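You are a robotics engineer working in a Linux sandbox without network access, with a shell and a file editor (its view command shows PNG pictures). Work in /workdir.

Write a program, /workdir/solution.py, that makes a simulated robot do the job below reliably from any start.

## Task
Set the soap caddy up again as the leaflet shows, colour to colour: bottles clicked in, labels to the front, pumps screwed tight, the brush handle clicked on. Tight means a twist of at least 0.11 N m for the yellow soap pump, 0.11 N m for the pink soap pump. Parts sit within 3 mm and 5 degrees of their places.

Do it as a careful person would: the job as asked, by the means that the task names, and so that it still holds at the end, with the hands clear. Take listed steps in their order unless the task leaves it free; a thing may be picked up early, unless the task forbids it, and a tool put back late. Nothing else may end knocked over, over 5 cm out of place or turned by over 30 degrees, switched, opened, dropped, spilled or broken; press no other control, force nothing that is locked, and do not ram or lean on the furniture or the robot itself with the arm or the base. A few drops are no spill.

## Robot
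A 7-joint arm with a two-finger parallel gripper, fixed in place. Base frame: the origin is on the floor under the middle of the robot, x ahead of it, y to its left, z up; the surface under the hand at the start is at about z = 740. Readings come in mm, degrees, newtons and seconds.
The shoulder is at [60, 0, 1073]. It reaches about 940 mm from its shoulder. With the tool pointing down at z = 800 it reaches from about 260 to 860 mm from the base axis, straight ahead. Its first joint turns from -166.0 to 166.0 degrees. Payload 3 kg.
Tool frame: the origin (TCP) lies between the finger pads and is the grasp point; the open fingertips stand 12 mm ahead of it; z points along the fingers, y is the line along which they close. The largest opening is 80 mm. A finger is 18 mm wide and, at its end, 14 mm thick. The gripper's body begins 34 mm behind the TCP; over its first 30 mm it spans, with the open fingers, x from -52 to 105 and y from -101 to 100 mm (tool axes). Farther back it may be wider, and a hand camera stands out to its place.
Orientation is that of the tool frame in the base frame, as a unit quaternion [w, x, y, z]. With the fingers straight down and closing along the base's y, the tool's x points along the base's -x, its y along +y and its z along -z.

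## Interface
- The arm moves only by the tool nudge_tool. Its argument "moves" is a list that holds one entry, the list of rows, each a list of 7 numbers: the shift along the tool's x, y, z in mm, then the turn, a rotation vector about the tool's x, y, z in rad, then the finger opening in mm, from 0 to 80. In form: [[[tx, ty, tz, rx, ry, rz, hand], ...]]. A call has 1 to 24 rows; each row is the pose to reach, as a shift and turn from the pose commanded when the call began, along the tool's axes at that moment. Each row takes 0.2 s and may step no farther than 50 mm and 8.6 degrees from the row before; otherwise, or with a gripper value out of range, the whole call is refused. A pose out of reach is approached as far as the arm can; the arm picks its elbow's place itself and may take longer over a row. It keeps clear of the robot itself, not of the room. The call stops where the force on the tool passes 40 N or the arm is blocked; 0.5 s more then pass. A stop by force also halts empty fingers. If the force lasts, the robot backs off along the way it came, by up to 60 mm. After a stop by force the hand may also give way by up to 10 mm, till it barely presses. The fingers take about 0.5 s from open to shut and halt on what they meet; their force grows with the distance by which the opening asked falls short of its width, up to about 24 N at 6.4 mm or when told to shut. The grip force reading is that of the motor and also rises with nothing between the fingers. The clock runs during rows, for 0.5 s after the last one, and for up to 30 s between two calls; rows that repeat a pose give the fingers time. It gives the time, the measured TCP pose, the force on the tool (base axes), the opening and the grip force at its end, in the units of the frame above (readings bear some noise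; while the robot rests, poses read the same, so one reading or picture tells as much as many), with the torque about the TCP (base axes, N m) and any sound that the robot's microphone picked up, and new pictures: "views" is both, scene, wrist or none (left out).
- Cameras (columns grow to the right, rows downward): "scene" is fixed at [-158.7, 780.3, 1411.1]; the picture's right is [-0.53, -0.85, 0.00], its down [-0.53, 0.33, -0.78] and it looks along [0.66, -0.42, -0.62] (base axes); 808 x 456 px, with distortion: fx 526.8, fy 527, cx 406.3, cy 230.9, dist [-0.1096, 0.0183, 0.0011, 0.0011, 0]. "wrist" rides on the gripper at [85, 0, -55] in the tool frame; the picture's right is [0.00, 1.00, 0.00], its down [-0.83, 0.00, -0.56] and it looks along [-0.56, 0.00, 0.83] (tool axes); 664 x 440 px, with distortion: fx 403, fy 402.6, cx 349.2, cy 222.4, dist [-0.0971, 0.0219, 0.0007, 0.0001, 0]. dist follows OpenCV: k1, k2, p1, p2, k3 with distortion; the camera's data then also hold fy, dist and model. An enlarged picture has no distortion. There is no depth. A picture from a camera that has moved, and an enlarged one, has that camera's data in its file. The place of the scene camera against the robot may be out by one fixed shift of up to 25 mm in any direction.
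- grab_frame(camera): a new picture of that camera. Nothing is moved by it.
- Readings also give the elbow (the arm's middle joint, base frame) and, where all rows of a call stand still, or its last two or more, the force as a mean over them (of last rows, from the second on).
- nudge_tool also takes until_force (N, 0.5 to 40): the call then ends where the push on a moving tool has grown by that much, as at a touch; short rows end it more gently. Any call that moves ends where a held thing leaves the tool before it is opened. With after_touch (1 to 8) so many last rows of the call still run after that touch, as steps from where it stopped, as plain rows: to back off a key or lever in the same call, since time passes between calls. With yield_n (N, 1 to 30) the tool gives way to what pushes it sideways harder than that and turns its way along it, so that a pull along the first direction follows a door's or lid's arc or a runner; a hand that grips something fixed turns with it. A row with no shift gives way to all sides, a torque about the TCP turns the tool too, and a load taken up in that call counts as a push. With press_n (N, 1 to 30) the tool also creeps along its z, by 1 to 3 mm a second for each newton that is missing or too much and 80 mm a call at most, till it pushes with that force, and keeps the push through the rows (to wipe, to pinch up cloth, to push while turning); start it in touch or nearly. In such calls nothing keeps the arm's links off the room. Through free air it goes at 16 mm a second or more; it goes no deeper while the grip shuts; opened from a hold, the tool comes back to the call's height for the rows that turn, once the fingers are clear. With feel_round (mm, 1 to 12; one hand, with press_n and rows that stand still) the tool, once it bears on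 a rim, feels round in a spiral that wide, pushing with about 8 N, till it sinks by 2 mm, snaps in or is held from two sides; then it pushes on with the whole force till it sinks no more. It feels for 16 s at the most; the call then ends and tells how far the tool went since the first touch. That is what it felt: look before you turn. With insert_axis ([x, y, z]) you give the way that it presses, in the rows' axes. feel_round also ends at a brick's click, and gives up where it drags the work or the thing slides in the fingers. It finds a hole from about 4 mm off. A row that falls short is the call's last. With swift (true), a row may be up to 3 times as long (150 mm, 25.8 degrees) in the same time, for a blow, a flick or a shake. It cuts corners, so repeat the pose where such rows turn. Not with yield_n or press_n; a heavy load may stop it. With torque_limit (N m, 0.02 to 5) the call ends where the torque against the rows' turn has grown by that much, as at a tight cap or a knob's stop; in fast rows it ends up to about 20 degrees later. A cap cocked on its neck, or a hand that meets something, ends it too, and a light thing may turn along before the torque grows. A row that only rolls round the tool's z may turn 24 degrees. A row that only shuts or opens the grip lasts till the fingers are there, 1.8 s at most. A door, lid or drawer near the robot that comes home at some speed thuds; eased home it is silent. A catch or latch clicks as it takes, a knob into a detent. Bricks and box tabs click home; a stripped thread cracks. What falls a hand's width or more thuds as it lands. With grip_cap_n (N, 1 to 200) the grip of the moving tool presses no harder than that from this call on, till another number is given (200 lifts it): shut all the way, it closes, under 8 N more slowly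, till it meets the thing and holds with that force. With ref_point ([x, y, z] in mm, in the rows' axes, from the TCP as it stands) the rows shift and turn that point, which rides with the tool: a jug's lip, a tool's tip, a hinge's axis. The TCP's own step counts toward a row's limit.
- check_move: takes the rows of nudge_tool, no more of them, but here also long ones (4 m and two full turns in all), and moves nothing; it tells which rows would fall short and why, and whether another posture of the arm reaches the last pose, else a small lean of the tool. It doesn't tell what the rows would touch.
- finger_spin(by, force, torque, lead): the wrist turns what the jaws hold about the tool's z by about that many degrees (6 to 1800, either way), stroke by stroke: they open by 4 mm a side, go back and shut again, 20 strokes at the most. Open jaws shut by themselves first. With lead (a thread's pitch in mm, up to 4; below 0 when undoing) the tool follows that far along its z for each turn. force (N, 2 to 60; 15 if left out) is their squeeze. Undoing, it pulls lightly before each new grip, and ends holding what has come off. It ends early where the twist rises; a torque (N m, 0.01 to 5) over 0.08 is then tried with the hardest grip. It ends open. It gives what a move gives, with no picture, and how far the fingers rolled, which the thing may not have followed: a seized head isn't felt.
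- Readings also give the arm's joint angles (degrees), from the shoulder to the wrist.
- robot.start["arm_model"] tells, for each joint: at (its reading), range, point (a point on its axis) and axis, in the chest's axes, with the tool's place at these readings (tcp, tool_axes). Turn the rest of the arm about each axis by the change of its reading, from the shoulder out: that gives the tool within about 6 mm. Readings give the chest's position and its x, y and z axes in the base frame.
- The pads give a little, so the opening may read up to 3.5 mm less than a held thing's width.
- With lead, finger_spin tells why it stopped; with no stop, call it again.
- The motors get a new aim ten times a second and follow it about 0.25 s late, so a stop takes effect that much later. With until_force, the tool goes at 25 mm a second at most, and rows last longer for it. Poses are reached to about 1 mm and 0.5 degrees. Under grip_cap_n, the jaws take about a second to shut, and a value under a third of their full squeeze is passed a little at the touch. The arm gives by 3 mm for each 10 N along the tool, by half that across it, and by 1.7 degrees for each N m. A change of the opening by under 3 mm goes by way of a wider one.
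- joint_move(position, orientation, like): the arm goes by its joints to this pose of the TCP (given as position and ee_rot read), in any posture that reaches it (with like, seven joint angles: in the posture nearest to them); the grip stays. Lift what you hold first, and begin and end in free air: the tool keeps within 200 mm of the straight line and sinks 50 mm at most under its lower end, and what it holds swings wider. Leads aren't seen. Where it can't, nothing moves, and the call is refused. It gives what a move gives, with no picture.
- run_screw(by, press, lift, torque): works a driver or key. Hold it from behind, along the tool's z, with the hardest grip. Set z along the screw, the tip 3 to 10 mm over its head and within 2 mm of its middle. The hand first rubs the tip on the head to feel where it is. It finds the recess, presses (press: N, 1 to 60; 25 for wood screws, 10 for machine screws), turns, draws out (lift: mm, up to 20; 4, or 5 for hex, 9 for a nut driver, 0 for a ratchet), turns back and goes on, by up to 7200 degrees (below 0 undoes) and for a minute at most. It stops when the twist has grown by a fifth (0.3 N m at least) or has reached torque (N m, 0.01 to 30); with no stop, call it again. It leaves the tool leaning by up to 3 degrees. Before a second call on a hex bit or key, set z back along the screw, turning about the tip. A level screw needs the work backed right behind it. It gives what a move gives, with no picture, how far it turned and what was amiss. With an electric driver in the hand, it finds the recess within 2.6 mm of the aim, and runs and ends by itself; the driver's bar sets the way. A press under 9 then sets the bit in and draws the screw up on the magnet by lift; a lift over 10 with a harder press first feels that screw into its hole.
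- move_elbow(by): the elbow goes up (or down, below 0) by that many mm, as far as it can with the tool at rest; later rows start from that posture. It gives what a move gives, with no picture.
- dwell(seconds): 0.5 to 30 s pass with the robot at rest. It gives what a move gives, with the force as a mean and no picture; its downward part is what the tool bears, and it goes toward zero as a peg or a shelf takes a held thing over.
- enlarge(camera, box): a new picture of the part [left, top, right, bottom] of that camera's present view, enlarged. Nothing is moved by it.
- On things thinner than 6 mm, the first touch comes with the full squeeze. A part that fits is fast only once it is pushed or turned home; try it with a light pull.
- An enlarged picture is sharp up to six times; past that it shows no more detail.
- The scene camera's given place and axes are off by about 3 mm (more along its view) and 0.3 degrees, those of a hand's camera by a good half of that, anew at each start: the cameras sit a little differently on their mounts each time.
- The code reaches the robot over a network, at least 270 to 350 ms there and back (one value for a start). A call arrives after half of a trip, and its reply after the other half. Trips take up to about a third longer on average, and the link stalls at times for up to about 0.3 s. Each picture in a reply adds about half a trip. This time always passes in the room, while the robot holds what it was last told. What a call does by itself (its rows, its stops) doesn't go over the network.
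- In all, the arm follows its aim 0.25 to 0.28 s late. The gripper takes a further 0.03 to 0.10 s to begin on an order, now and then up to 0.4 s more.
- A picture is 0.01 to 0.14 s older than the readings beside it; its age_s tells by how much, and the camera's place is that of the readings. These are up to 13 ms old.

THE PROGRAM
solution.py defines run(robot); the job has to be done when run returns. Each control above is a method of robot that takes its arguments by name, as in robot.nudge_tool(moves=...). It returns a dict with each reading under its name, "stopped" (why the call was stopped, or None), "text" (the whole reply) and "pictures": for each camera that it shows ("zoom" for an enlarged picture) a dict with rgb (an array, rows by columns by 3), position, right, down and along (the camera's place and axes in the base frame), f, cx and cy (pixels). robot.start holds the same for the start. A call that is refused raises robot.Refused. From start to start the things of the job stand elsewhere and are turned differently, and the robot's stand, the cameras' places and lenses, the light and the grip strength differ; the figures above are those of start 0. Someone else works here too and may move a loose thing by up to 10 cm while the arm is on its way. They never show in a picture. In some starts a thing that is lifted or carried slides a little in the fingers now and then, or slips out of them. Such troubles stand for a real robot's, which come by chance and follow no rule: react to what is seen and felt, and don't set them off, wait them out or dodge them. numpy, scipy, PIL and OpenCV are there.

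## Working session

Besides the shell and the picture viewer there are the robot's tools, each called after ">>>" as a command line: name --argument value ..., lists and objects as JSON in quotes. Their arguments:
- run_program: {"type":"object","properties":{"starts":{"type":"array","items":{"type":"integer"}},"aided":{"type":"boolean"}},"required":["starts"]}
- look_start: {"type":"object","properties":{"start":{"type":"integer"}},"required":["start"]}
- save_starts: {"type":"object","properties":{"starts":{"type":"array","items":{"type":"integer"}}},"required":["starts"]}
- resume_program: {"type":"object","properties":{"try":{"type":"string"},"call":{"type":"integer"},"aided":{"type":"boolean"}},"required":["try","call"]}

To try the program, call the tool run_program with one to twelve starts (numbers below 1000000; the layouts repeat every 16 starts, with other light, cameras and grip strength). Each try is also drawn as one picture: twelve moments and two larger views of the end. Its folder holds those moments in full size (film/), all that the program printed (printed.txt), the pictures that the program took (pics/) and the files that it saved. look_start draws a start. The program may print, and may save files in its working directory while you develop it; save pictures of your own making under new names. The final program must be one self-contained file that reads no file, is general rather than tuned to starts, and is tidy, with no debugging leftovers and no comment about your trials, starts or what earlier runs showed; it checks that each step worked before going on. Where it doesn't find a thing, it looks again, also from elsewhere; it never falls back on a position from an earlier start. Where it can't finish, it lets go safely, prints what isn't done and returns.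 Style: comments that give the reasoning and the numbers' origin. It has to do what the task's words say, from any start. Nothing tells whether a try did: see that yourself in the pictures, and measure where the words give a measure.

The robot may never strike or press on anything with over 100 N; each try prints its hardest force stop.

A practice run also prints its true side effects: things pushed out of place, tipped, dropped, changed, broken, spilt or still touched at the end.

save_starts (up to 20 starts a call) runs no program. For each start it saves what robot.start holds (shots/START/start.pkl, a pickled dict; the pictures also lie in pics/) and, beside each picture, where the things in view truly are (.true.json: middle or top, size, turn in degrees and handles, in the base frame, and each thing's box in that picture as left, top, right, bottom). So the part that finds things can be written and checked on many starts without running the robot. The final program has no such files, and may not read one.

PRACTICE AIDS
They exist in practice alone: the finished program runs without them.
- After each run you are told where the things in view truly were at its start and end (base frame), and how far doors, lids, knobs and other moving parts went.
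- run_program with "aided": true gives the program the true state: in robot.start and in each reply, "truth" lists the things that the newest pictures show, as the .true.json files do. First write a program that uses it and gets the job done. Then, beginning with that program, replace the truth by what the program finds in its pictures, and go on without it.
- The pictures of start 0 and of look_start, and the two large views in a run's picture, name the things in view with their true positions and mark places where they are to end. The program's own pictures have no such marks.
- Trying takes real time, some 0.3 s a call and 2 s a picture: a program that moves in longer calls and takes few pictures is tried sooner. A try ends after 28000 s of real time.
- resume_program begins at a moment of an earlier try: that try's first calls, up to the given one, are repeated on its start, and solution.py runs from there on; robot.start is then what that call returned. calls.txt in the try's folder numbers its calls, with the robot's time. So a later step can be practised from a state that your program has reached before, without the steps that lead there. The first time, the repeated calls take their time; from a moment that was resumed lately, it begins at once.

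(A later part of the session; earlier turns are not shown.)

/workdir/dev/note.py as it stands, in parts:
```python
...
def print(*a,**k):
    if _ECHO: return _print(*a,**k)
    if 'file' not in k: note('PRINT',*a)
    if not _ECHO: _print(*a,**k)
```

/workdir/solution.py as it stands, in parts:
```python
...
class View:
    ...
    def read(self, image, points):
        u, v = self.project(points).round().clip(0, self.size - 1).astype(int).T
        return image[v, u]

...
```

>>> run_program --starts '[2053,2059,2060,2061,2062,2063,2064,2065,2066,2067,2068,2071]'

```text
start 2053: the program ran to its end; ended at 985 s after 480 calls; force stops 0; side effects: none; picture: runs/061_start2053/film.png
truly, at the start (base frame, mm): soap caddy middle [379.0, 319.0, 760.0], turned -152.0 degrees; sponge rack middle [133.0, 377.0, 763.0], turned -42.0 degrees; scouring sponge middle [567.0, -29.0, 768.0], turned 3.0 degrees; brush head middle [259.0, 424.0, 763.0], turned -50.0 degrees; dish soap bottle middle [168.0, 455.0, 796.0], turned -84.0 degrees; yellow soap pump middle [539.0, 186.0, 811.0], turned -31.0 degrees; hand soap bottle middle [341.0, 538.0, 796.0], turned -96.0 degrees; pink soap pump middle [586.0, 157.0, 811.0], turned -31.0 degrees; brush handle middle [639.0, 138.0, 806.0], turned -31.0 degrees
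truly, at the end (base frame, mm): soap caddy middle [378.0, 318.0, 760.0], turned -153.0 degrees; sponge rack middle [406.0, 332.0, 777.0], turned -153.0 degrees; scouring sponge middle [406.0, 333.0, 786.0], turned -153.0 degrees; brush head middle [334.0, 296.0, 777.0], turned -59.0 degrees; dish soap bottle middle [479.0, 370.0, 810.0], turned -155.0 degrees; yellow soap pump middle [474.0, 380.0, 841.0], turned -154.0 degrees; hand soap bottle middle [278.0, 267.0, 810.0], turned -152.0 degrees; pink soap pump middle [273.0, 275.0, 841.0], turned -151.0 degrees; brush handle middle [334.0, 296.0, 848.0], turned -3.0 degrees; leaflet middle [652.0, 538.0, 873.0], turned -46.0 degrees; drying stand middle [592.0, 166.0, 781.0], turned -31.0 degrees
rack in place: the thing slipped out of the fingers
The caddy is set up.

start 2059: the program ran to its end; ended at 924 s after 457 calls; force stops 0; side effects: none; picture: runs/061_start2059/film.png
truly, at the start (base frame, mm): soap caddy middle [606.0, 410.0, 760.0], turned -37.0 degrees; sponge rack middle [209.0, 587.0, 763.0], turned 171.0 degrees; scouring sponge middle [599.0, 253.0, 768.0], turned -52.0 degrees; brush head middle [397.0, 442.0, 763.0], turned 102.0 degrees; dish soap bottle middle [407.0, 780.0, 796.0], turned 77.0 degrees; yellow soap pump middle [728.0, 148.0, 811.0], turned -57.0 degrees; hand soap bottle middle [507.0, 622.0, 796.0], turned 96.0 degrees; pink soap pump middle [758.0, 102.0, 811.0], turned -57.0 degrees; brush handle middle [796.0, 62.0, 806.0], turned -57.0 degrees; drying stand middle [766.0, 108.0, 781.0], turned -57.0 degrees
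truly, at the end (base frame, mm): soap caddy middle [606.0, 410.0, 760.0], turned -37.0 degrees; sponge rack middle [582.0, 429.0, 777.0], turned 143.0 degrees; scouring sponge middle [583.0, 429.0, 786.0], turned -37.0 degrees; brush head middle [646.0, 380.0, 777.0], turned 80.0 degrees; dish soap bottle middle [515.0, 478.0, 810.0], turned -39.0 degrees; yellow soap pump middle [509.0, 470.0, 841.0], turned -38.0 degrees; hand soap bottle middle [697.0, 342.0, 810.0], turned -37.0 degrees; pink soap pump middle [690.0, 334.0, 841.0], turned -37.0 degrees; brush handle middle [646.0, 380.0, 848.0], turned -36.0 degrees; drying stand middle [766.0, 108.0, 781.0], turned -57.0 degrees; leaflet middle [816.0, 575.0, 873.0], turned -36.0 degrees
The caddy is set up.

start 2060: the program ran to its end; ended at 957 s after 489 calls; force stops 0; side effects: none; picture: runs/061_start2060/film.png
truly, at the start (base frame, mm): soap caddy middle [556.0, 387.0, 760.0], turned -87.0 degrees; sponge rack middle [289.0, 603.0, 763.0], turned 130.0 degrees; scouring sponge middle [459.0, 211.0, 768.0], turned -76.0 degrees; brush head middle [235.0, 478.0, 763.0], turned 141.0 degrees; dish soap bottle middle [390.0, 778.0, 796.0], turned -171.0 degrees; yellow soap pump middle [729.0, 265.0, 811.0], turned -42.0 degrees; hand soap bottle middle [409.0, 541.0, 796.0], turned -51.0 degrees; pink soap pump middle [770.0, 228.0, 811.0], turned -42.0 degrees; brush handle middle [818.0, 199.0, 806.0], turned -42.0 degrees
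truly, at the end (base frame, mm): soap caddy middle [556.0, 387.0, 760.0], turned -87.0 degrees; sponge rack middle [554.0, 418.0, 777.0], turned 94.0 degrees; scouring sponge middle [555.0, 417.0, 786.0], turned -86.0 degrees; brush head middle [560.0, 338.0, 777.0], turned 105.0 degrees; dish soap bottle middle [549.0, 500.0, 810.0], turned -88.0 degrees; yellow soap pump middle [539.0, 499.0, 841.0], turned -87.0 degrees; hand soap bottle middle [563.0, 274.0, 810.0], turned -86.0 degrees; pink soap pump middle [553.0, 273.0, 841.0], turned -87.0 degrees; brush handle middle [560.0, 338.0, 848.0], turned -25.0 degrees; drying stand middle [777.0, 236.0, 781.0], turned -42.0 degrees
The caddy is set up.

start 2061: the program ran to its end; ended at 914 s after 460 calls; force stops 0; side effects: none; picture: runs/061_start2061/film.png
truly, at the start (base frame, mm): soap caddy middle [447.0, 355.0, 760.0], turned -139.0 degrees; sponge rack middle [59.0, 546.0, 763.0], turned 66.0 degrees; scouring sponge middle [429.0, 133.0, 768.0], turned -72.0 degrees; brush head middle [119.0, 439.0, 763.0], turned 91.0 degrees; dish soap bottle middle [390.0, 627.0, 796.0], turned -65.0 degrees; yellow soap pump middle [636.0, 319.0, 811.0], turned -72.0 degrees; hand soap bottle middle [438.0, 520.0, 796.0], turned 114.0 degrees; pink soap pump middle [653.0, 267.0, 811.0], turned -72.0 degrees; brush handle middle [680.0, 218.0, 806.0], turned -72.0 degrees
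truly, at the end (base frame, mm): soap caddy middle [446.0, 355.0, 760.0], turned -139.0 degrees; sponge rack middle [470.0, 374.0, 777.0], turned 41.0 degrees; scouring sponge middle [471.0, 373.0, 786.0], turned -139.0 degrees; brush head middle [409.0, 321.0, 777.0], turned 45.0 degrees; dish soap bottle middle [531.0, 429.0, 810.0], turned -138.0 degrees; yellow soap pump middle [525.0, 437.0, 841.0], turned -139.0 degrees; hand soap bottle middle [362.0, 280.0, 810.0], turned -139.0 degrees; pink soap pump middle [355.0, 288.0, 841.0], turned -140.0 degrees; brush handle middle [409.0, 321.0, 848.0], turned -51.0 degrees; leaflet middle [761.0, 516.0, 873.0], turned -45.0 degrees; drying stand middle [662.0, 270.0, 781.0], turned -72.0 degrees
The caddy is set up.

start 2062: the program ran to its end; ended at 918 s after 458 calls; force stops 0; side effects: none; picture: runs/061_start2062/film.png
truly, at the start (base frame, mm): soap caddy middle [563.0, 352.0, 760.0], turned -34.0 degrees; sponge rack middle [309.0, 403.0, 763.0], turned -153.0 degrees; scouring sponge middle [597.0, 21.0, 768.0], turned -51.0 degrees; brush head middle [449.0, 233.0, 763.0], turned 83.0 degrees; dish soap bottle middle [277.0, 533.0, 796.0], turned -128.0 degrees; yellow soap pump middle [778.0, 254.0, 811.0], turned -72.0 degrees; hand soap bottle middle [422.0, 587.0, 796.0], turned 119.0 degrees; pink soap pump middle [795.0, 201.0, 811.0], turned -72.0 degrees; brush handle middle [821.0, 152.0, 806.0], turned -72.0 degrees
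truly, at the end (base frame, mm): soap caddy middle [563.0, 352.0, 760.0], turned -34.0 degrees; sponge rack middle [538.0, 369.0, 777.0], turned 146.0 degrees; scouring sponge middle [538.0, 369.0, 786.0], turned -34.0 degrees; brush head middle [606.0, 323.0, 777.0], turned 89.0 degrees; dish soap bottle middle [470.0, 415.0, 810.0], turned -35.0 degrees; yellow soap pump middle [464.0, 406.0, 841.0], turned -33.0 degrees; hand soap bottle middle [657.0, 289.0, 810.0], turned -36.0 degrees; pink soap pump middle [652.0, 280.0, 841.0], turned -33.0 degrees; brush handle middle [606.0, 323.0, 848.0], turned -54.0 degrees; leaflet middle [666.0, 584.0, 873.0], turned -42.0 degrees
The caddy is set up.

start 2063: the program ran to its end; ended at 963 s after 456 calls; force stops 0; side effects: none; picture: runs/061_start2063/film.png
truly, at the start (base frame, mm): soap caddy middle [492.0, 341.0, 760.0], turned -39.0 degrees; sponge rack middle [213.0, 457.0, 763.0], turned -44.0 degrees; scouring sponge middle [608.0, 72.0, 768.0], turned -120.0 degrees; brush head middle [359.0, 263.0, 763.0], turned -164.0 degrees; dish soap bottle middle [313.0, 618.0, 796.0], turned -166.0 degrees; yellow soap pump middle [773.0, 288.0, 811.0], turned -39.0 degrees; hand soap bottle middle [327.0, 507.0, 796.0], turned -30.0 degrees; pink soap pump middle [815.0, 253.0, 811.0], turned -39.0 degrees; brush handle middle [864.0, 226.0, 806.0], turned -39.0 degrees; leaflet middle [612.0, 558.0, 873.0], turned -40.0 degrees
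truly, at the end (base frame, mm): soap caddy middle [492.0, 341.0, 760.0], turned -39.0 degrees; sponge rack middle [467.0, 361.0, 777.0], turned -39.0 degrees; scouring sponge middle [468.0, 360.0, 786.0], turned -39.0 degrees; brush head middle [531.0, 310.0, 777.0], turned -175.0 degrees; dish soap bottle middle [404.0, 411.0, 810.0], turned -38.0 degrees; yellow soap pump middle [398.0, 403.0, 841.0], turned -38.0 degrees; hand soap bottle middle [580.0, 270.0, 810.0], turned -41.0 degrees; pink soap pump middle [574.0, 262.0, 841.0], turned -39.0 degrees; brush handle middle [531.0, 310.0, 848.0], turned -23.0 degrees; leaflet middle [612.0, 558.0, 873.0], turned -40.0 degrees
The caddy is set up.

start 2064: the program ran to its end; ended at 1000 s after 491 calls; force stops 0; side effects: none; picture: runs/061_start2064/film.png
truly, at the start (base frame, mm): soap caddy middle [565.0, 379.0, 760.0], turned -144.0 degrees; sponge rack middle [469.0, 534.0, 763.0], turned 162.0 degrees; scouring sponge middle [546.0, 200.0, 768.0], turned -149.0 degrees; brush head middle [332.0, 747.0, 763.0], turned -2.0 degrees; dish soap bottle middle [336.0, 571.0, 796.0], turned 39.0 degrees; yellow soap pump middle [733.0, 341.0, 811.0], turned -70.0 degrees; hand soap bottle middle [404.0, 610.0, 796.0], turned 44.0 degrees; pink soap pump middle [752.0, 289.0, 811.0], turned -70.0 degrees; brush handle middle [781.0, 241.0, 806.0], turned -70.0 degrees
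truly, at the end (base frame, mm): soap caddy middle [565.0, 379.0, 760.0], turned -144.0 degrees; sponge rack middle [592.0, 397.0, 777.0], turned -144.0 degrees; scouring sponge middle [591.0, 398.0, 786.0], turned -144.0 degrees; brush head middle [525.0, 350.0, 777.0], turned -41.0 degrees; dish soap bottle middle [657.0, 445.0, 810.0], turned -145.0 degrees; yellow soap pump middle [651.0, 453.0, 841.0], turned -144.0 degrees; hand soap bottle middle [474.0, 313.0, 810.0], turned -145.0 degrees; pink soap pump middle [468.0, 321.0, 841.0], turned -143.0 degrees; brush handle middle [525.0, 350.0, 848.0], turned -48.0 degrees; drying stand middle [762.0, 293.0, 781.0], turned -70.0 degrees
pink bottle clicked in place: the thing slipped out of the fingers
pink pump on its bottle: the pink pump is not in the fingers
The caddy is set up.

start 2065: the program ran to its end; ended at 984 s after 492 calls; force stops 0; side effects: none; picture: runs/061_start2065/film.png
truly, at the start (base frame, mm): soap caddy middle [495.0, 372.0, 760.0], turned -41.0 degrees; sponge rack middle [301.0, 379.0, 763.0], turned -15.0 degrees; scouring sponge middle [596.0, 45.0, 768.0], turned 133.0 degrees; brush head middle [542.0, 479.0, 763.0], turned 162.0 degrees; dish soap bottle middle [182.0, 681.0, 796.0], turned 8.0 degrees; yellow soap pump middle [719.0, 277.0, 811.0], turned 57.0 degrees; hand soap bottle middle [321.0, 516.0, 796.0], turned 12.0 degrees; pink soap pump middle [778.0, 221.0, 811.0], turned -38.0 degrees; brush handle middle [828.0, 195.0, 806.0], turned -38.0 degrees
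truly, at the end (base frame, mm): soap caddy middle [495.0, 371.0, 760.0], turned -41.0 degrees; sponge rack middle [471.0, 392.0, 777.0], turned -41.0 degrees; scouring sponge middle [472.0, 391.0, 786.0], turned -41.0 degrees; brush head middle [533.0, 337.0, 777.0], turned 138.0 degrees; dish soap bottle middle [410.0, 446.0, 810.0], turned -42.0 degrees; yellow soap pump middle [403.0, 439.0, 841.0], turned -42.0 degrees; hand soap bottle middle [579.0, 296.0, 810.0], turned -41.0 degrees; pink soap pump middle [573.0, 289.0, 841.0], turned -40.0 degrees; brush handle middle [533.0, 337.0, 848.0], turned -36.0 degrees; drying stand middle [785.0, 229.0, 781.0], turned -38.0 degrees
yellow bottle clicked in place: the thing slipped out of the fingers
The caddy is set up.

start 2066: the program ran to its end; ended at 1004 s after 509 calls; force stops 0; side effects: none; picture: runs/061_start2066/film.png
truly, at the start (base frame, mm): soap caddy middle [494.0, 249.0, 760.0], turned 32.0 degrees; sponge rack middle [299.0, 453.0, 763.0], turned 139.0 degrees; scouring sponge middle [656.0, 50.0, 768.0], turned 59.0 degrees; brush head middle [487.0, 425.0, 763.0], turned 10.0 degrees; dish soap bottle middle [276.0, 627.0, 796.0], turned -70.0 degrees; yellow soap pump middle [713.0, 225.0, 811.0], turned -69.0 degrees; hand soap bottle middle [383.0, 371.0, 796.0], turned -11.0 degrees; pink soap pump middle [733.0, 173.0, 811.0], turned -69.0 degrees; brush handle middle [762.0, 126.0, 806.0], turned -69.0 degrees; drying stand middle [742.0, 177.0, 781.0], turned -69.0 degrees
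truly, at the end (base frame, mm): soap caddy middle [494.0, 249.0, 760.0], turned 32.0 degrees; sponge rack middle [468.0, 233.0, 777.0], turned -148.0 degrees; scouring sponge middle [468.0, 232.0, 786.0], turned 32.0 degrees; brush head middle [537.0, 276.0, 777.0], turned -14.0 degrees; dish soap bottle middle [398.0, 189.0, 810.0], turned 33.0 degrees; yellow soap pump middle [404.0, 180.0, 841.0], turned 32.0 degrees; hand soap bottle middle [590.0, 309.0, 810.0], turned 31.0 degrees; pink soap pump middle [595.0, 301.0, 841.0], turned 33.0 degrees; brush handle middle [537.0, 276.0, 848.0], turned -43.0 degrees; drying stand middle [742.0, 177.0, 781.0], turned -69.0 degrees
brush head in place: the brush head is not where it was
brush head in place: the thing slipped out of the fingers
The caddy is set up.

start 2067: the program ran to its end; ended at 920 s after 445 calls; force stops 0; side effects: none; picture: runs/061_start2067/film.png
truly, at the start (base frame, mm): soap caddy middle [414.0, 318.0, 760.0], turned 30.0 degrees; scouring sponge middle [541.0, 111.0, 768.0], turned 138.0 degrees; brush head middle [293.0, 418.0, 763.0], turned -149.0 degrees; dish soap bottle middle [212.0, 619.0, 796.0], turned -135.0 degrees; yellow soap pump middle [661.0, 239.0, 811.0], turned -51.0 degrees; hand soap bottle middle [249.0, 494.0, 796.0], turned -10.0 degrees; pink soap pump middle [695.0, 196.0, 811.0], turned -51.0 degrees; brush handle middle [738.0, 160.0, 806.0], turned -51.0 degrees; drying stand middle [703.0, 203.0, 781.0], turned -51.0 degrees; leaflet middle [647.0, 515.0, 873.0], turned -52.0 degrees
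truly, at the end (base frame, mm): soap caddy middle [413.0, 317.0, 760.0], turned 31.0 degrees; sponge rack middle [386.0, 301.0, 777.0], turned -150.0 degrees; scouring sponge middle [386.0, 300.0, 786.0], turned 30.0 degrees; brush head middle [457.0, 343.0, 777.0], turned -178.0 degrees; dish soap bottle middle [316.0, 259.0, 810.0], turned 29.0 degrees; yellow soap pump middle [321.0, 251.0, 841.0], turned 31.0 degrees; hand soap bottle middle [511.0, 374.0, 810.0], turned 30.0 degrees; pink soap pump middle [516.0, 365.0, 841.0], turned 30.0 degrees; brush handle middle [457.0, 343.0, 848.0], turned -29.0 degrees; leaflet middle [647.0, 515.0, 873.0], turned -52.0 degrees; drying stand middle [703.0, 203.0, 781.0], turned -51.0 degrees
The caddy is set up.

start 2068: the program ran to its end; ended at 1182 s after 592 calls; force stops 0; side effects: none; picture: runs/061_start2068/film.png
truly, at the start (base frame, mm): soap caddy middle [452.0, 476.0, 760.0], turned -97.0 degrees; sponge rack middle [192.0, 563.0, 763.0], turned 74.0 degrees; scouring sponge middle [608.0, 196.0, 768.0], turned 24.0 degrees; brush head middle [157.0, 685.0, 763.0], turned -61.0 degrees; dish soap bottle middle [302.0, 837.0, 796.0], turned 83.0 degrees; yellow soap pump middle [620.0, 340.0, 811.0], turned -13.0 degrees; hand soap bottle middle [389.0, 736.0, 796.0], turned -150.0 degrees; pink soap pump middle [674.0, 328.0, 811.0], turned -13.0 degrees; brush handle middle [729.0, 326.0, 806.0], turned -13.0 degrees
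truly, at the end (base frame, mm): soap caddy middle [452.0, 475.0, 760.0], turned -96.0 degrees; sponge rack middle [457.0, 506.0, 777.0], turned 83.0 degrees; scouring sponge middle [457.0, 508.0, 786.0], turned -97.0 degrees; brush head middle [447.0, 424.0, 777.0], turned -87.0 degrees; dish soap bottle middle [465.0, 587.0, 810.0], turned -98.0 degrees; yellow soap pump middle [455.0, 588.0, 841.0], turned -95.0 degrees; hand soap bottle middle [440.0, 363.0, 810.0], turned -98.0 degrees; pink soap pump middle [430.0, 364.0, 841.0], turned -97.0 degrees; brush handle middle [447.0, 424.0, 848.0], turned 9.0 degrees
rack in place: the thing slipped out of the fingers
yellow pump on its bottle: the yellow pump is not in the fingers
The caddy is set up.

start 2071: the program ran to its end; ended at 1451 s after 683 calls; force stops 0; side effects: none; picture: runs/061_start2071/film.png
truly, at the start (base frame, mm): soap caddy middle [530.0, 301.0, 760.0], turned -26.0 degrees; sponge rack middle [501.0, 105.0, 763.0], turned -28.0 degrees; scouring sponge middle [846.0, 161.0, 768.0], turned -171.0 degrees; brush head middle [364.0, 602.0, 763.0], turned 0.0 degrees; dish soap bottle middle [286.0, 427.0, 796.0], turned -6.0 degrees; yellow soap pump middle [573.0, 134.0, 772.0], turned 84.0 degrees; hand soap bottle middle [401.0, 480.0, 796.0], turned 79.0 degrees; pink soap pump middle [733.0, 20.0, 811.0], turned -26.0 degrees; brush handle middle [787.0, 5.0, 806.0], turned -26.0 degrees
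truly, at the end (base frame, mm): soap caddy middle [530.0, 301.0, 760.0], turned -26.0 degrees; sponge rack middle [502.0, 315.0, 777.0], turned -26.0 degrees; scouring sponge middle [502.0, 315.0, 786.0], turned -26.0 degrees; brush head middle [575.0, 280.0, 777.0], turned -31.0 degrees; dish soap bottle middle [429.0, 351.0, 810.0], turned -25.0 degrees; yellow soap pump middle [424.0, 342.0, 841.0], turned -25.0 degrees; hand soap bottle middle [632.0, 251.0, 810.0], turned -28.0 degrees; pink soap pump middle [627.0, 242.0, 841.0], turned -26.0 degrees; brush handle middle [575.0, 280.0, 848.0], turned 6.0 degrees; leaflet middle [710.0, 525.0, 873.0], turned -43.0 degrees
yellow pump facing the front: the spout is 4 degrees off
pink pump on its bottle: moved: brush handle
The caddy is set up.
```

View /workdir/runs/061_start2064/film.png

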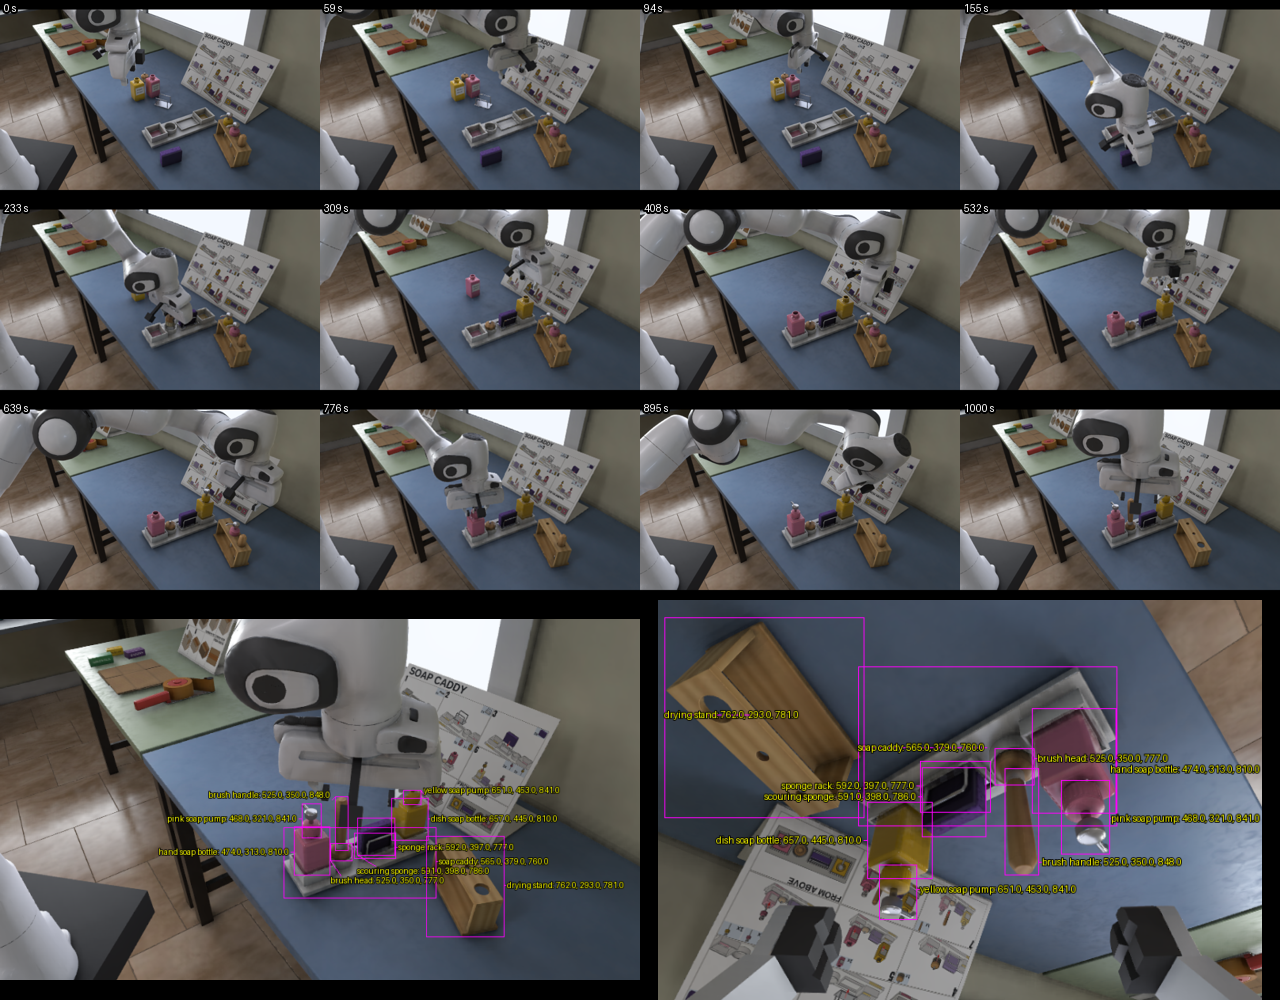

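View /workdir/runs/061_start2068/film.png

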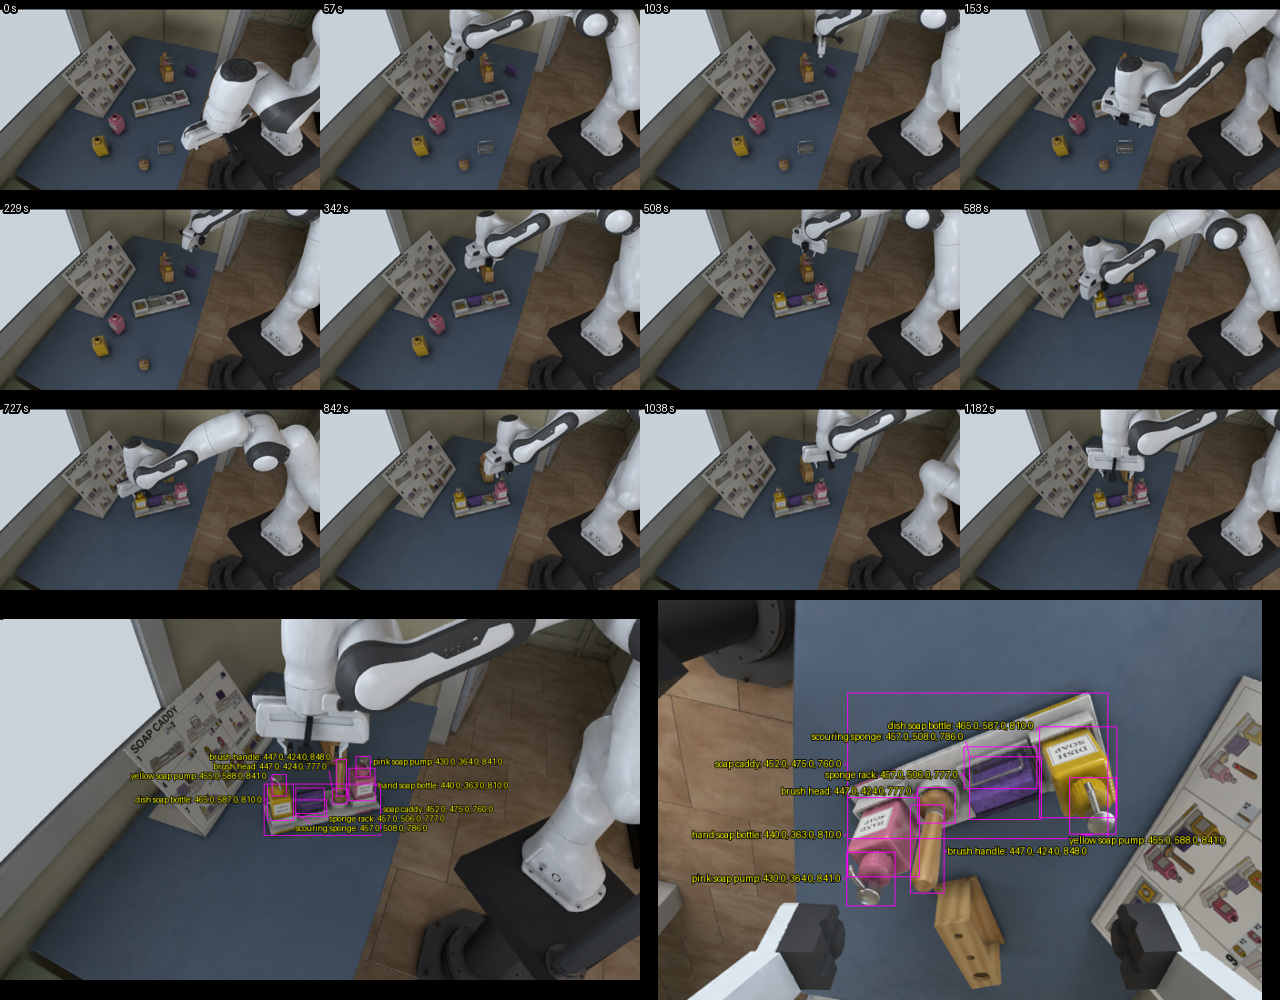

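```bash
cd /workdir; cmp solution.py tmp/final_061.py && echo same; ls runs | tail -2; grep -nE 'open\(|pickle|truth|note\(.[a-z ]+.,|start [0-9]|TODO|debug' solution.py
```

```text
same
061_start2068
061_start2071
479:    def note(self, reply):
```

>>> run_program --starts '[2069,2070,2072,2073,2074,2075,2076,2077,2078,2080,2083,2085]'

```text
start 2069: the program ran to its end; ended at 982 s after 478 calls; force stops 0; side effects: none; picture: runs/062_start2069/film.png
truly, at the start (base frame, mm): soap caddy middle [379.0, 319.0, 760.0], turned -152.0 degrees; sponge rack middle [133.0, 377.0, 763.0], turned -42.0 degrees; scouring sponge middle [567.0, -29.0, 768.0], turned 3.0 degrees; brush head middle [259.0, 424.0, 763.0], turned -50.0 degrees; dish soap bottle middle [168.0, 455.0, 796.0], turned -84.0 degrees; yellow soap pump middle [539.0, 186.0, 811.0], turned -31.0 degrees; hand soap bottle middle [341.0, 538.0, 796.0], turned -96.0 degrees; pink soap pump middle [586.0, 157.0, 811.0], turned -31.0 degrees; brush handle middle [639.0, 138.0, 806.0], turned -31.0 degrees; leaflet middle [652.0, 538.0, 873.0], turned -46.0 degrees; drying stand middle [592.0, 166.0, 781.0], turned -31.0 degrees
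truly, at the end (base frame, mm): soap caddy middle [379.0, 318.0, 760.0], turned -152.0 degrees; sponge rack middle [406.0, 331.0, 777.0], turned 28.0 degrees; scouring sponge middle [409.0, 331.0, 786.0], turned -152.0 degrees; brush head middle [333.0, 294.0, 777.0], turned -33.0 degrees; dish soap bottle middle [479.0, 370.0, 810.0], turned -153.0 degrees; yellow soap pump middle [474.0, 379.0, 841.0], turned -153.0 degrees; hand soap bottle middle [278.0, 266.0, 810.0], turned -153.0 degrees; pink soap pump middle [274.0, 275.0, 841.0], turned -151.0 degrees; brush handle middle [333.0, 294.0, 848.0], turned -4.0 degrees; leaflet middle [652.0, 538.0, 873.0], turned -46.0 degrees; drying stand middle [592.0, 166.0, 781.0], turned -31.0 degrees
rack in place: the rack has slid too far in the fingers
The caddy is set up.

start 2070: the program ran to its end; ended at 1678 s after 807 calls; force stops 0; side effects: none; picture: runs/062_start2070/film.png
truly, at the start (base frame, mm): soap caddy middle [560.0, 293.0, 760.0], turned 60.0 degrees; sponge rack middle [449.0, 567.0, 763.0], turned 118.0 degrees; scouring sponge middle [631.0, 57.0, 768.0], turned 130.0 degrees; brush head middle [404.0, 352.0, 763.0], turned 95.0 degrees; dish soap bottle middle [226.0, 604.0, 796.0], turned -55.0 degrees; yellow soap pump middle [683.0, 103.0, 811.0], turned -34.0 degrees; hand soap bottle middle [327.0, 536.0, 796.0], turned -10.0 degrees; pink soap pump middle [728.0, 73.0, 811.0], turned -34.0 degrees; brush handle middle [779.0, 50.0, 806.0], turned -34.0 degrees; drying stand middle [734.0, 81.0, 781.0], turned -34.0 degrees
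truly, at the end (base frame, mm): soap caddy middle [561.0, 293.0, 760.0], turned 60.0 degrees; sponge rack middle [546.0, 267.0, 777.0], turned 60.0 degrees; scouring sponge middle [547.0, 266.0, 786.0], turned 60.0 degrees; brush head middle [586.0, 337.0, 777.0], turned 86.0 degrees; dish soap bottle middle [504.0, 195.0, 810.0], turned 60.0 degrees; yellow soap pump middle [513.0, 190.0, 841.0], turned 58.0 degrees; hand soap bottle middle [617.0, 391.0, 810.0], turned 58.0 degrees; pink soap pump middle [626.0, 386.0, 841.0], turned 62.0 degrees; brush handle middle [586.0, 337.0, 848.0], turned -11.0 degrees
yellow pump facing the front: the spout is -3 degrees off
pink pump facing the front: the spout is -4 degrees off
The caddy is set up.

start 2072: the program ran to its end; ended at 884 s after 457 calls; force stops 0; side effects: none; picture: runs/062_start2072/film.png
truly, at the start (base frame, mm): soap caddy middle [536.0, 285.0, 760.0], turned -42.0 degrees; sponge rack middle [431.0, 622.0, 763.0], turned -3.0 degrees; scouring sponge middle [325.0, 257.0, 768.0], turned -95.0 degrees; brush head middle [590.0, 389.0, 763.0], turned 98.0 degrees; dish soap bottle middle [215.0, 566.0, 796.0], turned 164.0 degrees; yellow soap pump middle [762.0, 212.0, 811.0], turned -71.0 degrees; hand soap bottle middle [272.0, 412.0, 796.0], turned -113.0 degrees; pink soap pump middle [780.0, 160.0, 811.0], turned -71.0 degrees; brush handle middle [808.0, 112.0, 806.0], turned -71.0 degrees
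truly, at the end (base frame, mm): soap caddy middle [536.0, 286.0, 760.0], turned -42.0 degrees; sponge rack middle [512.0, 307.0, 777.0], turned -42.0 degrees; scouring sponge middle [512.0, 307.0, 786.0], turned -42.0 degrees; brush head middle [573.0, 253.0, 777.0], turned 63.0 degrees; dish soap bottle middle [452.0, 362.0, 810.0], turned -43.0 degrees; yellow soap pump middle [445.0, 354.0, 841.0], turned -43.0 degrees; hand soap bottle middle [620.0, 210.0, 810.0], turned -43.0 degrees; pink soap pump middle [613.0, 202.0, 841.0], turned -43.0 degrees; brush handle middle [573.0, 253.0, 848.0], turned -57.0 degrees
The caddy is set up.

start 2073: the program ran to its end; ended at 1109 s after 559 calls; force stops 0; side effects: none; picture: runs/062_start2073/film.png
truly, at the start (base frame, mm): soap caddy middle [607.0, 467.0, 760.0], turned -35.0 degrees; sponge rack middle [367.0, 482.0, 763.0], turned 149.0 degrees; scouring sponge middle [541.0, 241.0, 768.0], turned 29.0 degrees; brush head middle [322.0, 582.0, 763.0], turned 85.0 degrees; dish soap bottle middle [368.0, 718.0, 796.0], turned 61.0 degrees; yellow soap pump middle [788.0, 266.0, 811.0], turned -26.0 degrees; hand soap bottle middle [403.0, 629.0, 796.0], turned -111.0 degrees; pink soap pump middle [837.0, 242.0, 811.0], turned -26.0 degrees; brush handle middle [891.0, 227.0, 806.0], turned -26.0 degrees
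truly, at the end (base frame, mm): soap caddy middle [607.0, 467.0, 760.0], turned -35.0 degrees; sponge rack middle [582.0, 485.0, 777.0], turned 145.0 degrees; scouring sponge middle [582.0, 485.0, 786.0], turned -35.0 degrees; brush head middle [649.0, 438.0, 777.0], turned 2.0 degrees; dish soap bottle middle [514.0, 532.0, 810.0], turned -36.0 degrees; yellow soap pump middle [508.0, 523.0, 841.0], turned -35.0 degrees; hand soap bottle middle [699.0, 402.0, 810.0], turned -35.0 degrees; pink soap pump middle [693.0, 393.0, 841.0], turned -34.0 degrees; brush handle middle [649.0, 438.0, 848.0], turned -3.0 degrees; leaflet middle [728.0, 705.0, 873.0], turned -58.0 degrees
sponge in place: the thing slipped out of the fingers
The caddy is set up.

start 2074: the program ran to its end; ended at 1214 s after 606 calls; force stops 0; side effects: none; picture: runs/062_start2074/film.png
truly, at the start (base frame, mm): soap caddy middle [539.0, 383.0, 760.0], turned -160.0 degrees; sponge rack middle [237.0, 569.0, 763.0], turned -121.0 degrees; scouring sponge middle [475.0, 140.0, 768.0], turned -40.0 degrees; brush head middle [279.0, 351.0, 763.0], turned -29.0 degrees; dish soap bottle middle [264.0, 755.0, 796.0], turned -64.0 degrees; yellow soap pump middle [618.0, 202.0, 811.0], turned -71.0 degrees; hand soap bottle middle [378.0, 500.0, 796.0], turned -179.0 degrees; pink soap pump middle [635.0, 150.0, 811.0], turned -71.0 degrees; brush handle middle [662.0, 101.0, 806.0], turned -71.0 degrees
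truly, at the end (base frame, mm): soap caddy middle [538.0, 383.0, 760.0], turned -160.0 degrees; sponge rack middle [567.0, 394.0, 777.0], turned -160.0 degrees; scouring sponge middle [567.0, 394.0, 786.0], turned -160.0 degrees; brush head middle [490.0, 366.0, 777.0], turned -47.0 degrees; dish soap bottle middle [644.0, 422.0, 810.0], turned -162.0 degrees; yellow soap pump middle [641.0, 431.0, 841.0], turned -162.0 degrees; hand soap bottle middle [432.0, 344.0, 810.0], turned -159.0 degrees; pink soap pump middle [428.0, 353.0, 841.0], turned -159.0 degrees; brush handle middle [490.0, 366.0, 848.0], turned -40.0 degrees; leaflet middle [671.0, 656.0, 873.0], turned -44.0 degrees; drying stand middle [645.0, 153.0, 781.0], turned -71.0 degrees
yellow pump facing the front: the spout is -4 degrees off
The caddy is set up.

start 2075: the program ran to its end; ended at 978 s after 470 calls; force stops 0; side effects: none; picture: runs/062_start2075/film.png
truly, at the start (base frame, mm): soap caddy middle [606.0, 410.0, 760.0], turned -37.0 degrees; sponge rack middle [209.0, 587.0, 763.0], turned 171.0 degrees; scouring sponge middle [599.0, 253.0, 768.0], turned -52.0 degrees; brush head middle [396.0, 442.0, 763.0], turned 102.0 degrees; dish soap bottle middle [407.0, 780.0, 796.0], turned 77.0 degrees; yellow soap pump middle [728.0, 149.0, 811.0], turned -57.0 degrees; hand soap bottle middle [507.0, 622.0, 796.0], turned 96.0 degrees; pink soap pump middle [758.0, 102.0, 811.0], turned -57.0 degrees; brush handle middle [796.0, 62.0, 806.0], turned -57.0 degrees; drying stand middle [766.0, 108.0, 781.0], turned -57.0 degrees
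truly, at the end (base frame, mm): soap caddy middle [607.0, 410.0, 760.0], turned -37.0 degrees; sponge rack middle [582.0, 429.0, 777.0], turned 143.0 degrees; scouring sponge middle [582.0, 428.0, 786.0], turned -37.0 degrees; brush head middle [647.0, 380.0, 777.0], turned 87.0 degrees; dish soap bottle middle [516.0, 478.0, 810.0], turned -39.0 degrees; yellow soap pump middle [510.0, 470.0, 841.0], turned -36.0 degrees; hand soap bottle middle [697.0, 342.0, 810.0], turned -39.0 degrees; pink soap pump middle [691.0, 334.0, 841.0], turned -37.0 degrees; brush handle middle [647.0, 380.0, 848.0], turned -37.0 degrees; drying stand middle [766.0, 108.0, 781.0], turned -57.0 degrees
The caddy is set up.

start 2076: the program ran to its end; ended at 1141 s after 554 calls; force stops 0; side effects: none; picture: runs/062_start2076/film.png
truly, at the start (base frame, mm): soap caddy middle [556.0, 387.0, 760.0], turned -87.0 degrees; sponge rack middle [288.0, 603.0, 763.0], turned 130.0 degrees; scouring sponge middle [459.0, 211.0, 768.0], turned -76.0 degrees; brush head middle [235.0, 478.0, 763.0], turned 141.0 degrees; dish soap bottle middle [390.0, 778.0, 796.0], turned -171.0 degrees; yellow soap pump middle [729.0, 265.0, 811.0], turned -42.0 degrees; hand soap bottle middle [409.0, 541.0, 796.0], turned -51.0 degrees; pink soap pump middle [770.0, 228.0, 811.0], turned -42.0 degrees; brush handle middle [818.0, 199.0, 806.0], turned -42.0 degrees; drying stand middle [777.0, 236.0, 781.0], turned -42.0 degrees
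truly, at the end (base frame, mm): soap caddy middle [556.0, 387.0, 760.0], turned -87.0 degrees; sponge rack middle [555.0, 418.0, 777.0], turned 93.0 degrees; scouring sponge middle [556.0, 418.0, 786.0], turned -86.0 degrees; brush head middle [560.0, 338.0, 777.0], turned 109.0 degrees; dish soap bottle middle [550.0, 500.0, 810.0], turned -88.0 degrees; yellow soap pump middle [540.0, 499.0, 841.0], turned -85.0 degrees; hand soap bottle middle [563.0, 274.0, 810.0], turned -86.0 degrees; pink soap pump middle [553.0, 273.0, 841.0], turned -86.0 degrees; brush handle middle [560.0, 338.0, 848.0], turned -15.0 degrees; leaflet middle [687.0, 663.0, 873.0], turned -42.0 degrees
rack in place: the rack is not where it was
rack in place: the thing slipped out of the fingers
yellow bottle clicked in place: the thing slipped out of the fingers
The caddy is set up.

start 2077: the program ran to its end; ended at 1285 s after 611 calls; force stops 0; side effects: none; picture: runs/062_start2077/film.png
truly, at the start (base frame, mm): soap caddy middle [447.0, 355.0, 760.0], turned -139.0 degrees; sponge rack middle [59.0, 546.0, 763.0], turned 66.0 degrees; scouring sponge middle [429.0, 133.0, 768.0], turned -72.0 degrees; brush head middle [119.0, 439.0, 763.0], turned 91.0 degrees; dish soap bottle middle [390.0, 627.0, 796.0], turned -65.0 degrees; yellow soap pump middle [635.0, 320.0, 811.0], turned -72.0 degrees; hand soap bottle middle [438.0, 520.0, 796.0], turned 114.0 degrees; pink soap pump middle [653.0, 267.0, 811.0], turned -72.0 degrees; brush handle middle [680.0, 218.0, 806.0], turned -72.0 degrees
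truly, at the end (base frame, mm): soap caddy middle [446.0, 355.0, 760.0], turned -139.0 degrees; sponge rack middle [471.0, 375.0, 777.0], turned 41.0 degrees; scouring sponge middle [470.0, 374.0, 786.0], turned -139.0 degrees; brush head middle [408.0, 322.0, 777.0], turned 56.0 degrees; dish soap bottle middle [531.0, 429.0, 810.0], turned -139.0 degrees; yellow soap pump middle [524.0, 437.0, 841.0], turned -138.0 degrees; hand soap bottle middle [361.0, 280.0, 810.0], turned -141.0 degrees; pink soap pump middle [355.0, 288.0, 841.0], turned -140.0 degrees; brush handle middle [408.0, 322.0, 848.0], turned -47.0 degrees
pink pump facing the front: the spout is -7 degrees off
The caddy is set up.

start 2078: the program ran to its end; ended at 886 s after 440 calls; force stops 0; side effects: none; picture: runs/062_start2078/film.png
truly, at the start (base frame, mm): soap caddy middle [563.0, 352.0, 760.0], turned -34.0 degrees; sponge rack middle [309.0, 403.0, 763.0], turned -153.0 degrees; scouring sponge middle [597.0, 21.0, 768.0], turned -51.0 degrees; brush head middle [449.0, 233.0, 763.0], turned 83.0 degrees; dish soap bottle middle [277.0, 533.0, 796.0], turned -128.0 degrees; yellow soap pump middle [778.0, 254.0, 811.0], turned -73.0 degrees; hand soap bottle middle [422.0, 587.0, 796.0], turned 119.0 degrees; pink soap pump middle [795.0, 201.0, 811.0], turned -73.0 degrees; brush handle middle [821.0, 152.0, 806.0], turned -73.0 degrees; drying stand middle [805.0, 204.0, 781.0], turned -73.0 degrees
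truly, at the end (base frame, mm): soap caddy middle [563.0, 351.0, 760.0], turned -34.0 degrees; sponge rack middle [537.0, 368.0, 777.0], turned 146.0 degrees; scouring sponge middle [537.0, 367.0, 786.0], turned -34.0 degrees; brush head middle [606.0, 322.0, 777.0], turned 77.0 degrees; dish soap bottle middle [469.0, 414.0, 810.0], turned -34.0 degrees; yellow soap pump middle [464.0, 405.0, 841.0], turned -34.0 degrees; hand soap bottle middle [657.0, 288.0, 810.0], turned -35.0 degrees; pink soap pump middle [651.0, 279.0, 841.0], turned -35.0 degrees; brush handle middle [606.0, 322.0, 848.0], turned -55.0 degrees; drying stand middle [805.0, 204.0, 781.0], turned -72.0 degrees
The caddy is set up.

start 2080: the program ran to its end; ended at 1359 s after 654 calls; force stops 0; side effects: none; picture: runs/062_start2080/film.png
truly, at the start (base frame, mm): soap caddy middle [565.0, 379.0, 760.0], turned -144.0 degrees; sponge rack middle [469.0, 534.0, 763.0], turned 162.0 degrees; scouring sponge middle [546.0, 200.0, 768.0], turned -149.0 degrees; brush head middle [332.0, 747.0, 763.0], turned -2.0 degrees; dish soap bottle middle [336.0, 571.0, 796.0], turned 39.0 degrees; yellow soap pump middle [734.0, 341.0, 811.0], turned -70.0 degrees; hand soap bottle middle [405.0, 610.0, 796.0], turned 44.0 degrees; pink soap pump middle [752.0, 289.0, 811.0], turned -70.0 degrees; brush handle middle [781.0, 241.0, 806.0], turned -70.0 degrees; drying stand middle [762.0, 293.0, 781.0], turned -70.0 degrees
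truly, at the end (base frame, mm): soap caddy middle [566.0, 379.0, 760.0], turned -144.0 degrees; sponge rack middle [592.0, 398.0, 777.0], turned -144.0 degrees; scouring sponge middle [592.0, 397.0, 786.0], turned -144.0 degrees; brush head middle [526.0, 350.0, 777.0], turned -43.0 degrees; dish soap bottle middle [658.0, 445.0, 810.0], turned -145.0 degrees; yellow soap pump middle [652.0, 453.0, 841.0], turned -145.0 degrees; hand soap bottle middle [474.0, 313.0, 810.0], turned -144.0 degrees; pink soap pump middle [469.0, 321.0, 841.0], turned -146.0 degrees; brush handle middle [526.0, 350.0, 848.0], turned -56.0 degrees; drying stand middle [762.0, 293.0, 781.0], turned -70.0 degrees
yellow pump facing the front: the spout is -3 degrees off
The caddy is set up.

start 2083: the program ran to its end; ended at 1692 s after 794 calls; force stops 0; side effects: none; picture: runs/062_start2083/film.png
truly, at the start (base frame, mm): soap caddy middle [414.0, 318.0, 760.0], turned 30.0 degrees; sponge rack middle [292.0, 698.0, 763.0], turned 146.0 degrees; scouring sponge middle [541.0, 111.0, 768.0], turned 138.0 degrees; brush head middle [292.0, 418.0, 763.0], turned -149.0 degrees; dish soap bottle middle [212.0, 619.0, 796.0], turned -135.0 degrees; yellow soap pump middle [661.0, 239.0, 811.0], turned -51.0 degrees; hand soap bottle middle [248.0, 494.0, 796.0], turned -10.0 degrees; pink soap pump middle [695.0, 196.0, 811.0], turned -51.0 degrees; brush handle middle [737.0, 160.0, 806.0], turned -51.0 degrees
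truly, at the end (base frame, mm): soap caddy middle [413.0, 317.0, 760.0], turned 31.0 degrees; sponge rack middle [386.0, 302.0, 777.0], turned -150.0 degrees; scouring sponge middle [387.0, 302.0, 786.0], turned 30.0 degrees; brush head middle [456.0, 343.0, 777.0], turned 177.0 degrees; dish soap bottle middle [315.0, 259.0, 810.0], turned 32.0 degrees; yellow soap pump middle [321.0, 251.0, 841.0], turned 32.0 degrees; hand soap bottle middle [510.0, 374.0, 810.0], turned 30.0 degrees; pink soap pump middle [515.0, 365.0, 841.0], turned 30.0 degrees; brush handle middle [456.0, 343.0, 848.0], turned -21.0 degrees; leaflet middle [647.0, 515.0, 873.0], turned -52.0 degrees; drying stand middle [703.0, 202.0, 781.0], turned -51.0 degrees
pink pump facing the front: the spout is -3 degrees off
pink pump facing the front: the spout is -3 degrees off
The caddy is set up.

start 2085: the program ran to its end; ended at 1039 s after 506 calls; force stops 0; side effects: none; picture: runs/062_start2085/film.png
truly, at the start (base frame, mm): soap caddy middle [379.0, 319.0, 760.0], turned -152.0 degrees; sponge rack middle [133.0, 377.0, 763.0], turned -42.0 degrees; scouring sponge middle [567.0, -29.0, 768.0], turned 3.0 degrees; brush head middle [259.0, 424.0, 763.0], turned -50.0 degrees; dish soap bottle middle [168.0, 455.0, 796.0], turned -84.0 degrees; yellow soap pump middle [539.0, 186.0, 811.0], turned -31.0 degrees; hand soap bottle middle [341.0, 538.0, 796.0], turned -96.0 degrees; pink soap pump middle [586.0, 158.0, 811.0], turned -31.0 degrees; brush handle middle [639.0, 138.0, 806.0], turned -31.0 degrees; drying stand middle [592.0, 166.0, 781.0], turned -31.0 degrees
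truly, at the end (base frame, mm): soap caddy middle [377.0, 318.0, 760.0], turned -152.0 degrees; sponge rack middle [404.0, 332.0, 777.0], turned 27.0 degrees; scouring sponge middle [404.0, 331.0, 786.0], turned -152.0 degrees; brush head middle [334.0, 294.0, 777.0], turned -57.0 degrees; dish soap bottle middle [478.0, 370.0, 810.0], turned -151.0 degrees; yellow soap pump middle [473.0, 379.0, 841.0], turned -152.0 degrees; hand soap bottle middle [277.0, 266.0, 810.0], turned -154.0 degrees; pink soap pump middle [273.0, 275.0, 841.0], turned -153.0 degrees; brush handle middle [334.0, 294.0, 848.0], turned -1.0 degrees; leaflet middle [652.0, 538.0, 873.0], turned -46.0 degrees; drying stand middle [591.0, 166.0, 781.0], turned -31.0 degrees
The caddy is set up.
```

```bash
cd /workdir && cmp solution.py tmp/final_061.py && echo same && wc -l solution.py && python -c "import ast;ast.parse(open('solution.py').read());print('ok')" && ls && ls -d */ | head; grep -n -i -E "open\(|pickle|truth|imwrite|\.save\(|start [0-9]|trial" solution.py | head
```

```text
same
2307 solution.py
ok
dev
dev_bak_032
dev_bak_036
dev_bak_038
dev_bak_046
dev_bak_048
dev_bak_054
dev_bak_057
mont.py
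pics
runs
shots
solution.py
start0
tmp
dev/
dev_bak_032/
dev_bak_036/
dev_bak_038/
dev_bak_046/
dev_bak_048/
dev_bak_054/
dev_bak_057/
pics/
runs/
```

```bash
cd /workdir && ls runs | tail -30; ls runs/062* | head -60
```

```text
058_start2055
058_start2056
058_start2057
058_start2058
059_start2053
060_start2053
061_start2053
061_start2059
061_start2060
061_start2061
061_start2062
061_start2063
061_start2064
061_start2065
061_start2066
061_start2067
061_start2068
061_start2071
062_start2069
062_start2070
062_start2072
062_start2073
062_start2074
062_start2075
062_start2076
062_start2077
062_start2078
062_start2080
062_start2083
062_start2085
runs/062_start2069:
calls.txt
film
film.png
pics
printed.txt
solution.py

runs/062_start2070:
calls.txt
film
film.png
pics
printed.txt
solution.py

runs/062_start2072:
calls.txt
film
film.png
pics
printed.txt
solution.py

runs/062_start2073:
calls.txt
film
film.png
pics
printed.txt
solution.py

runs/062_start2074:
calls.txt
film
film.png
pics
printed.txt
solution.py

runs/062_start2075:
calls.txt
film
film.png
pics
printed.txt
solution.py

runs/062_start2076:
calls.txt
film
film.png
pics
printed.txt
solution.py

runs/062_start2077:
calls.txt
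film
film.png
```

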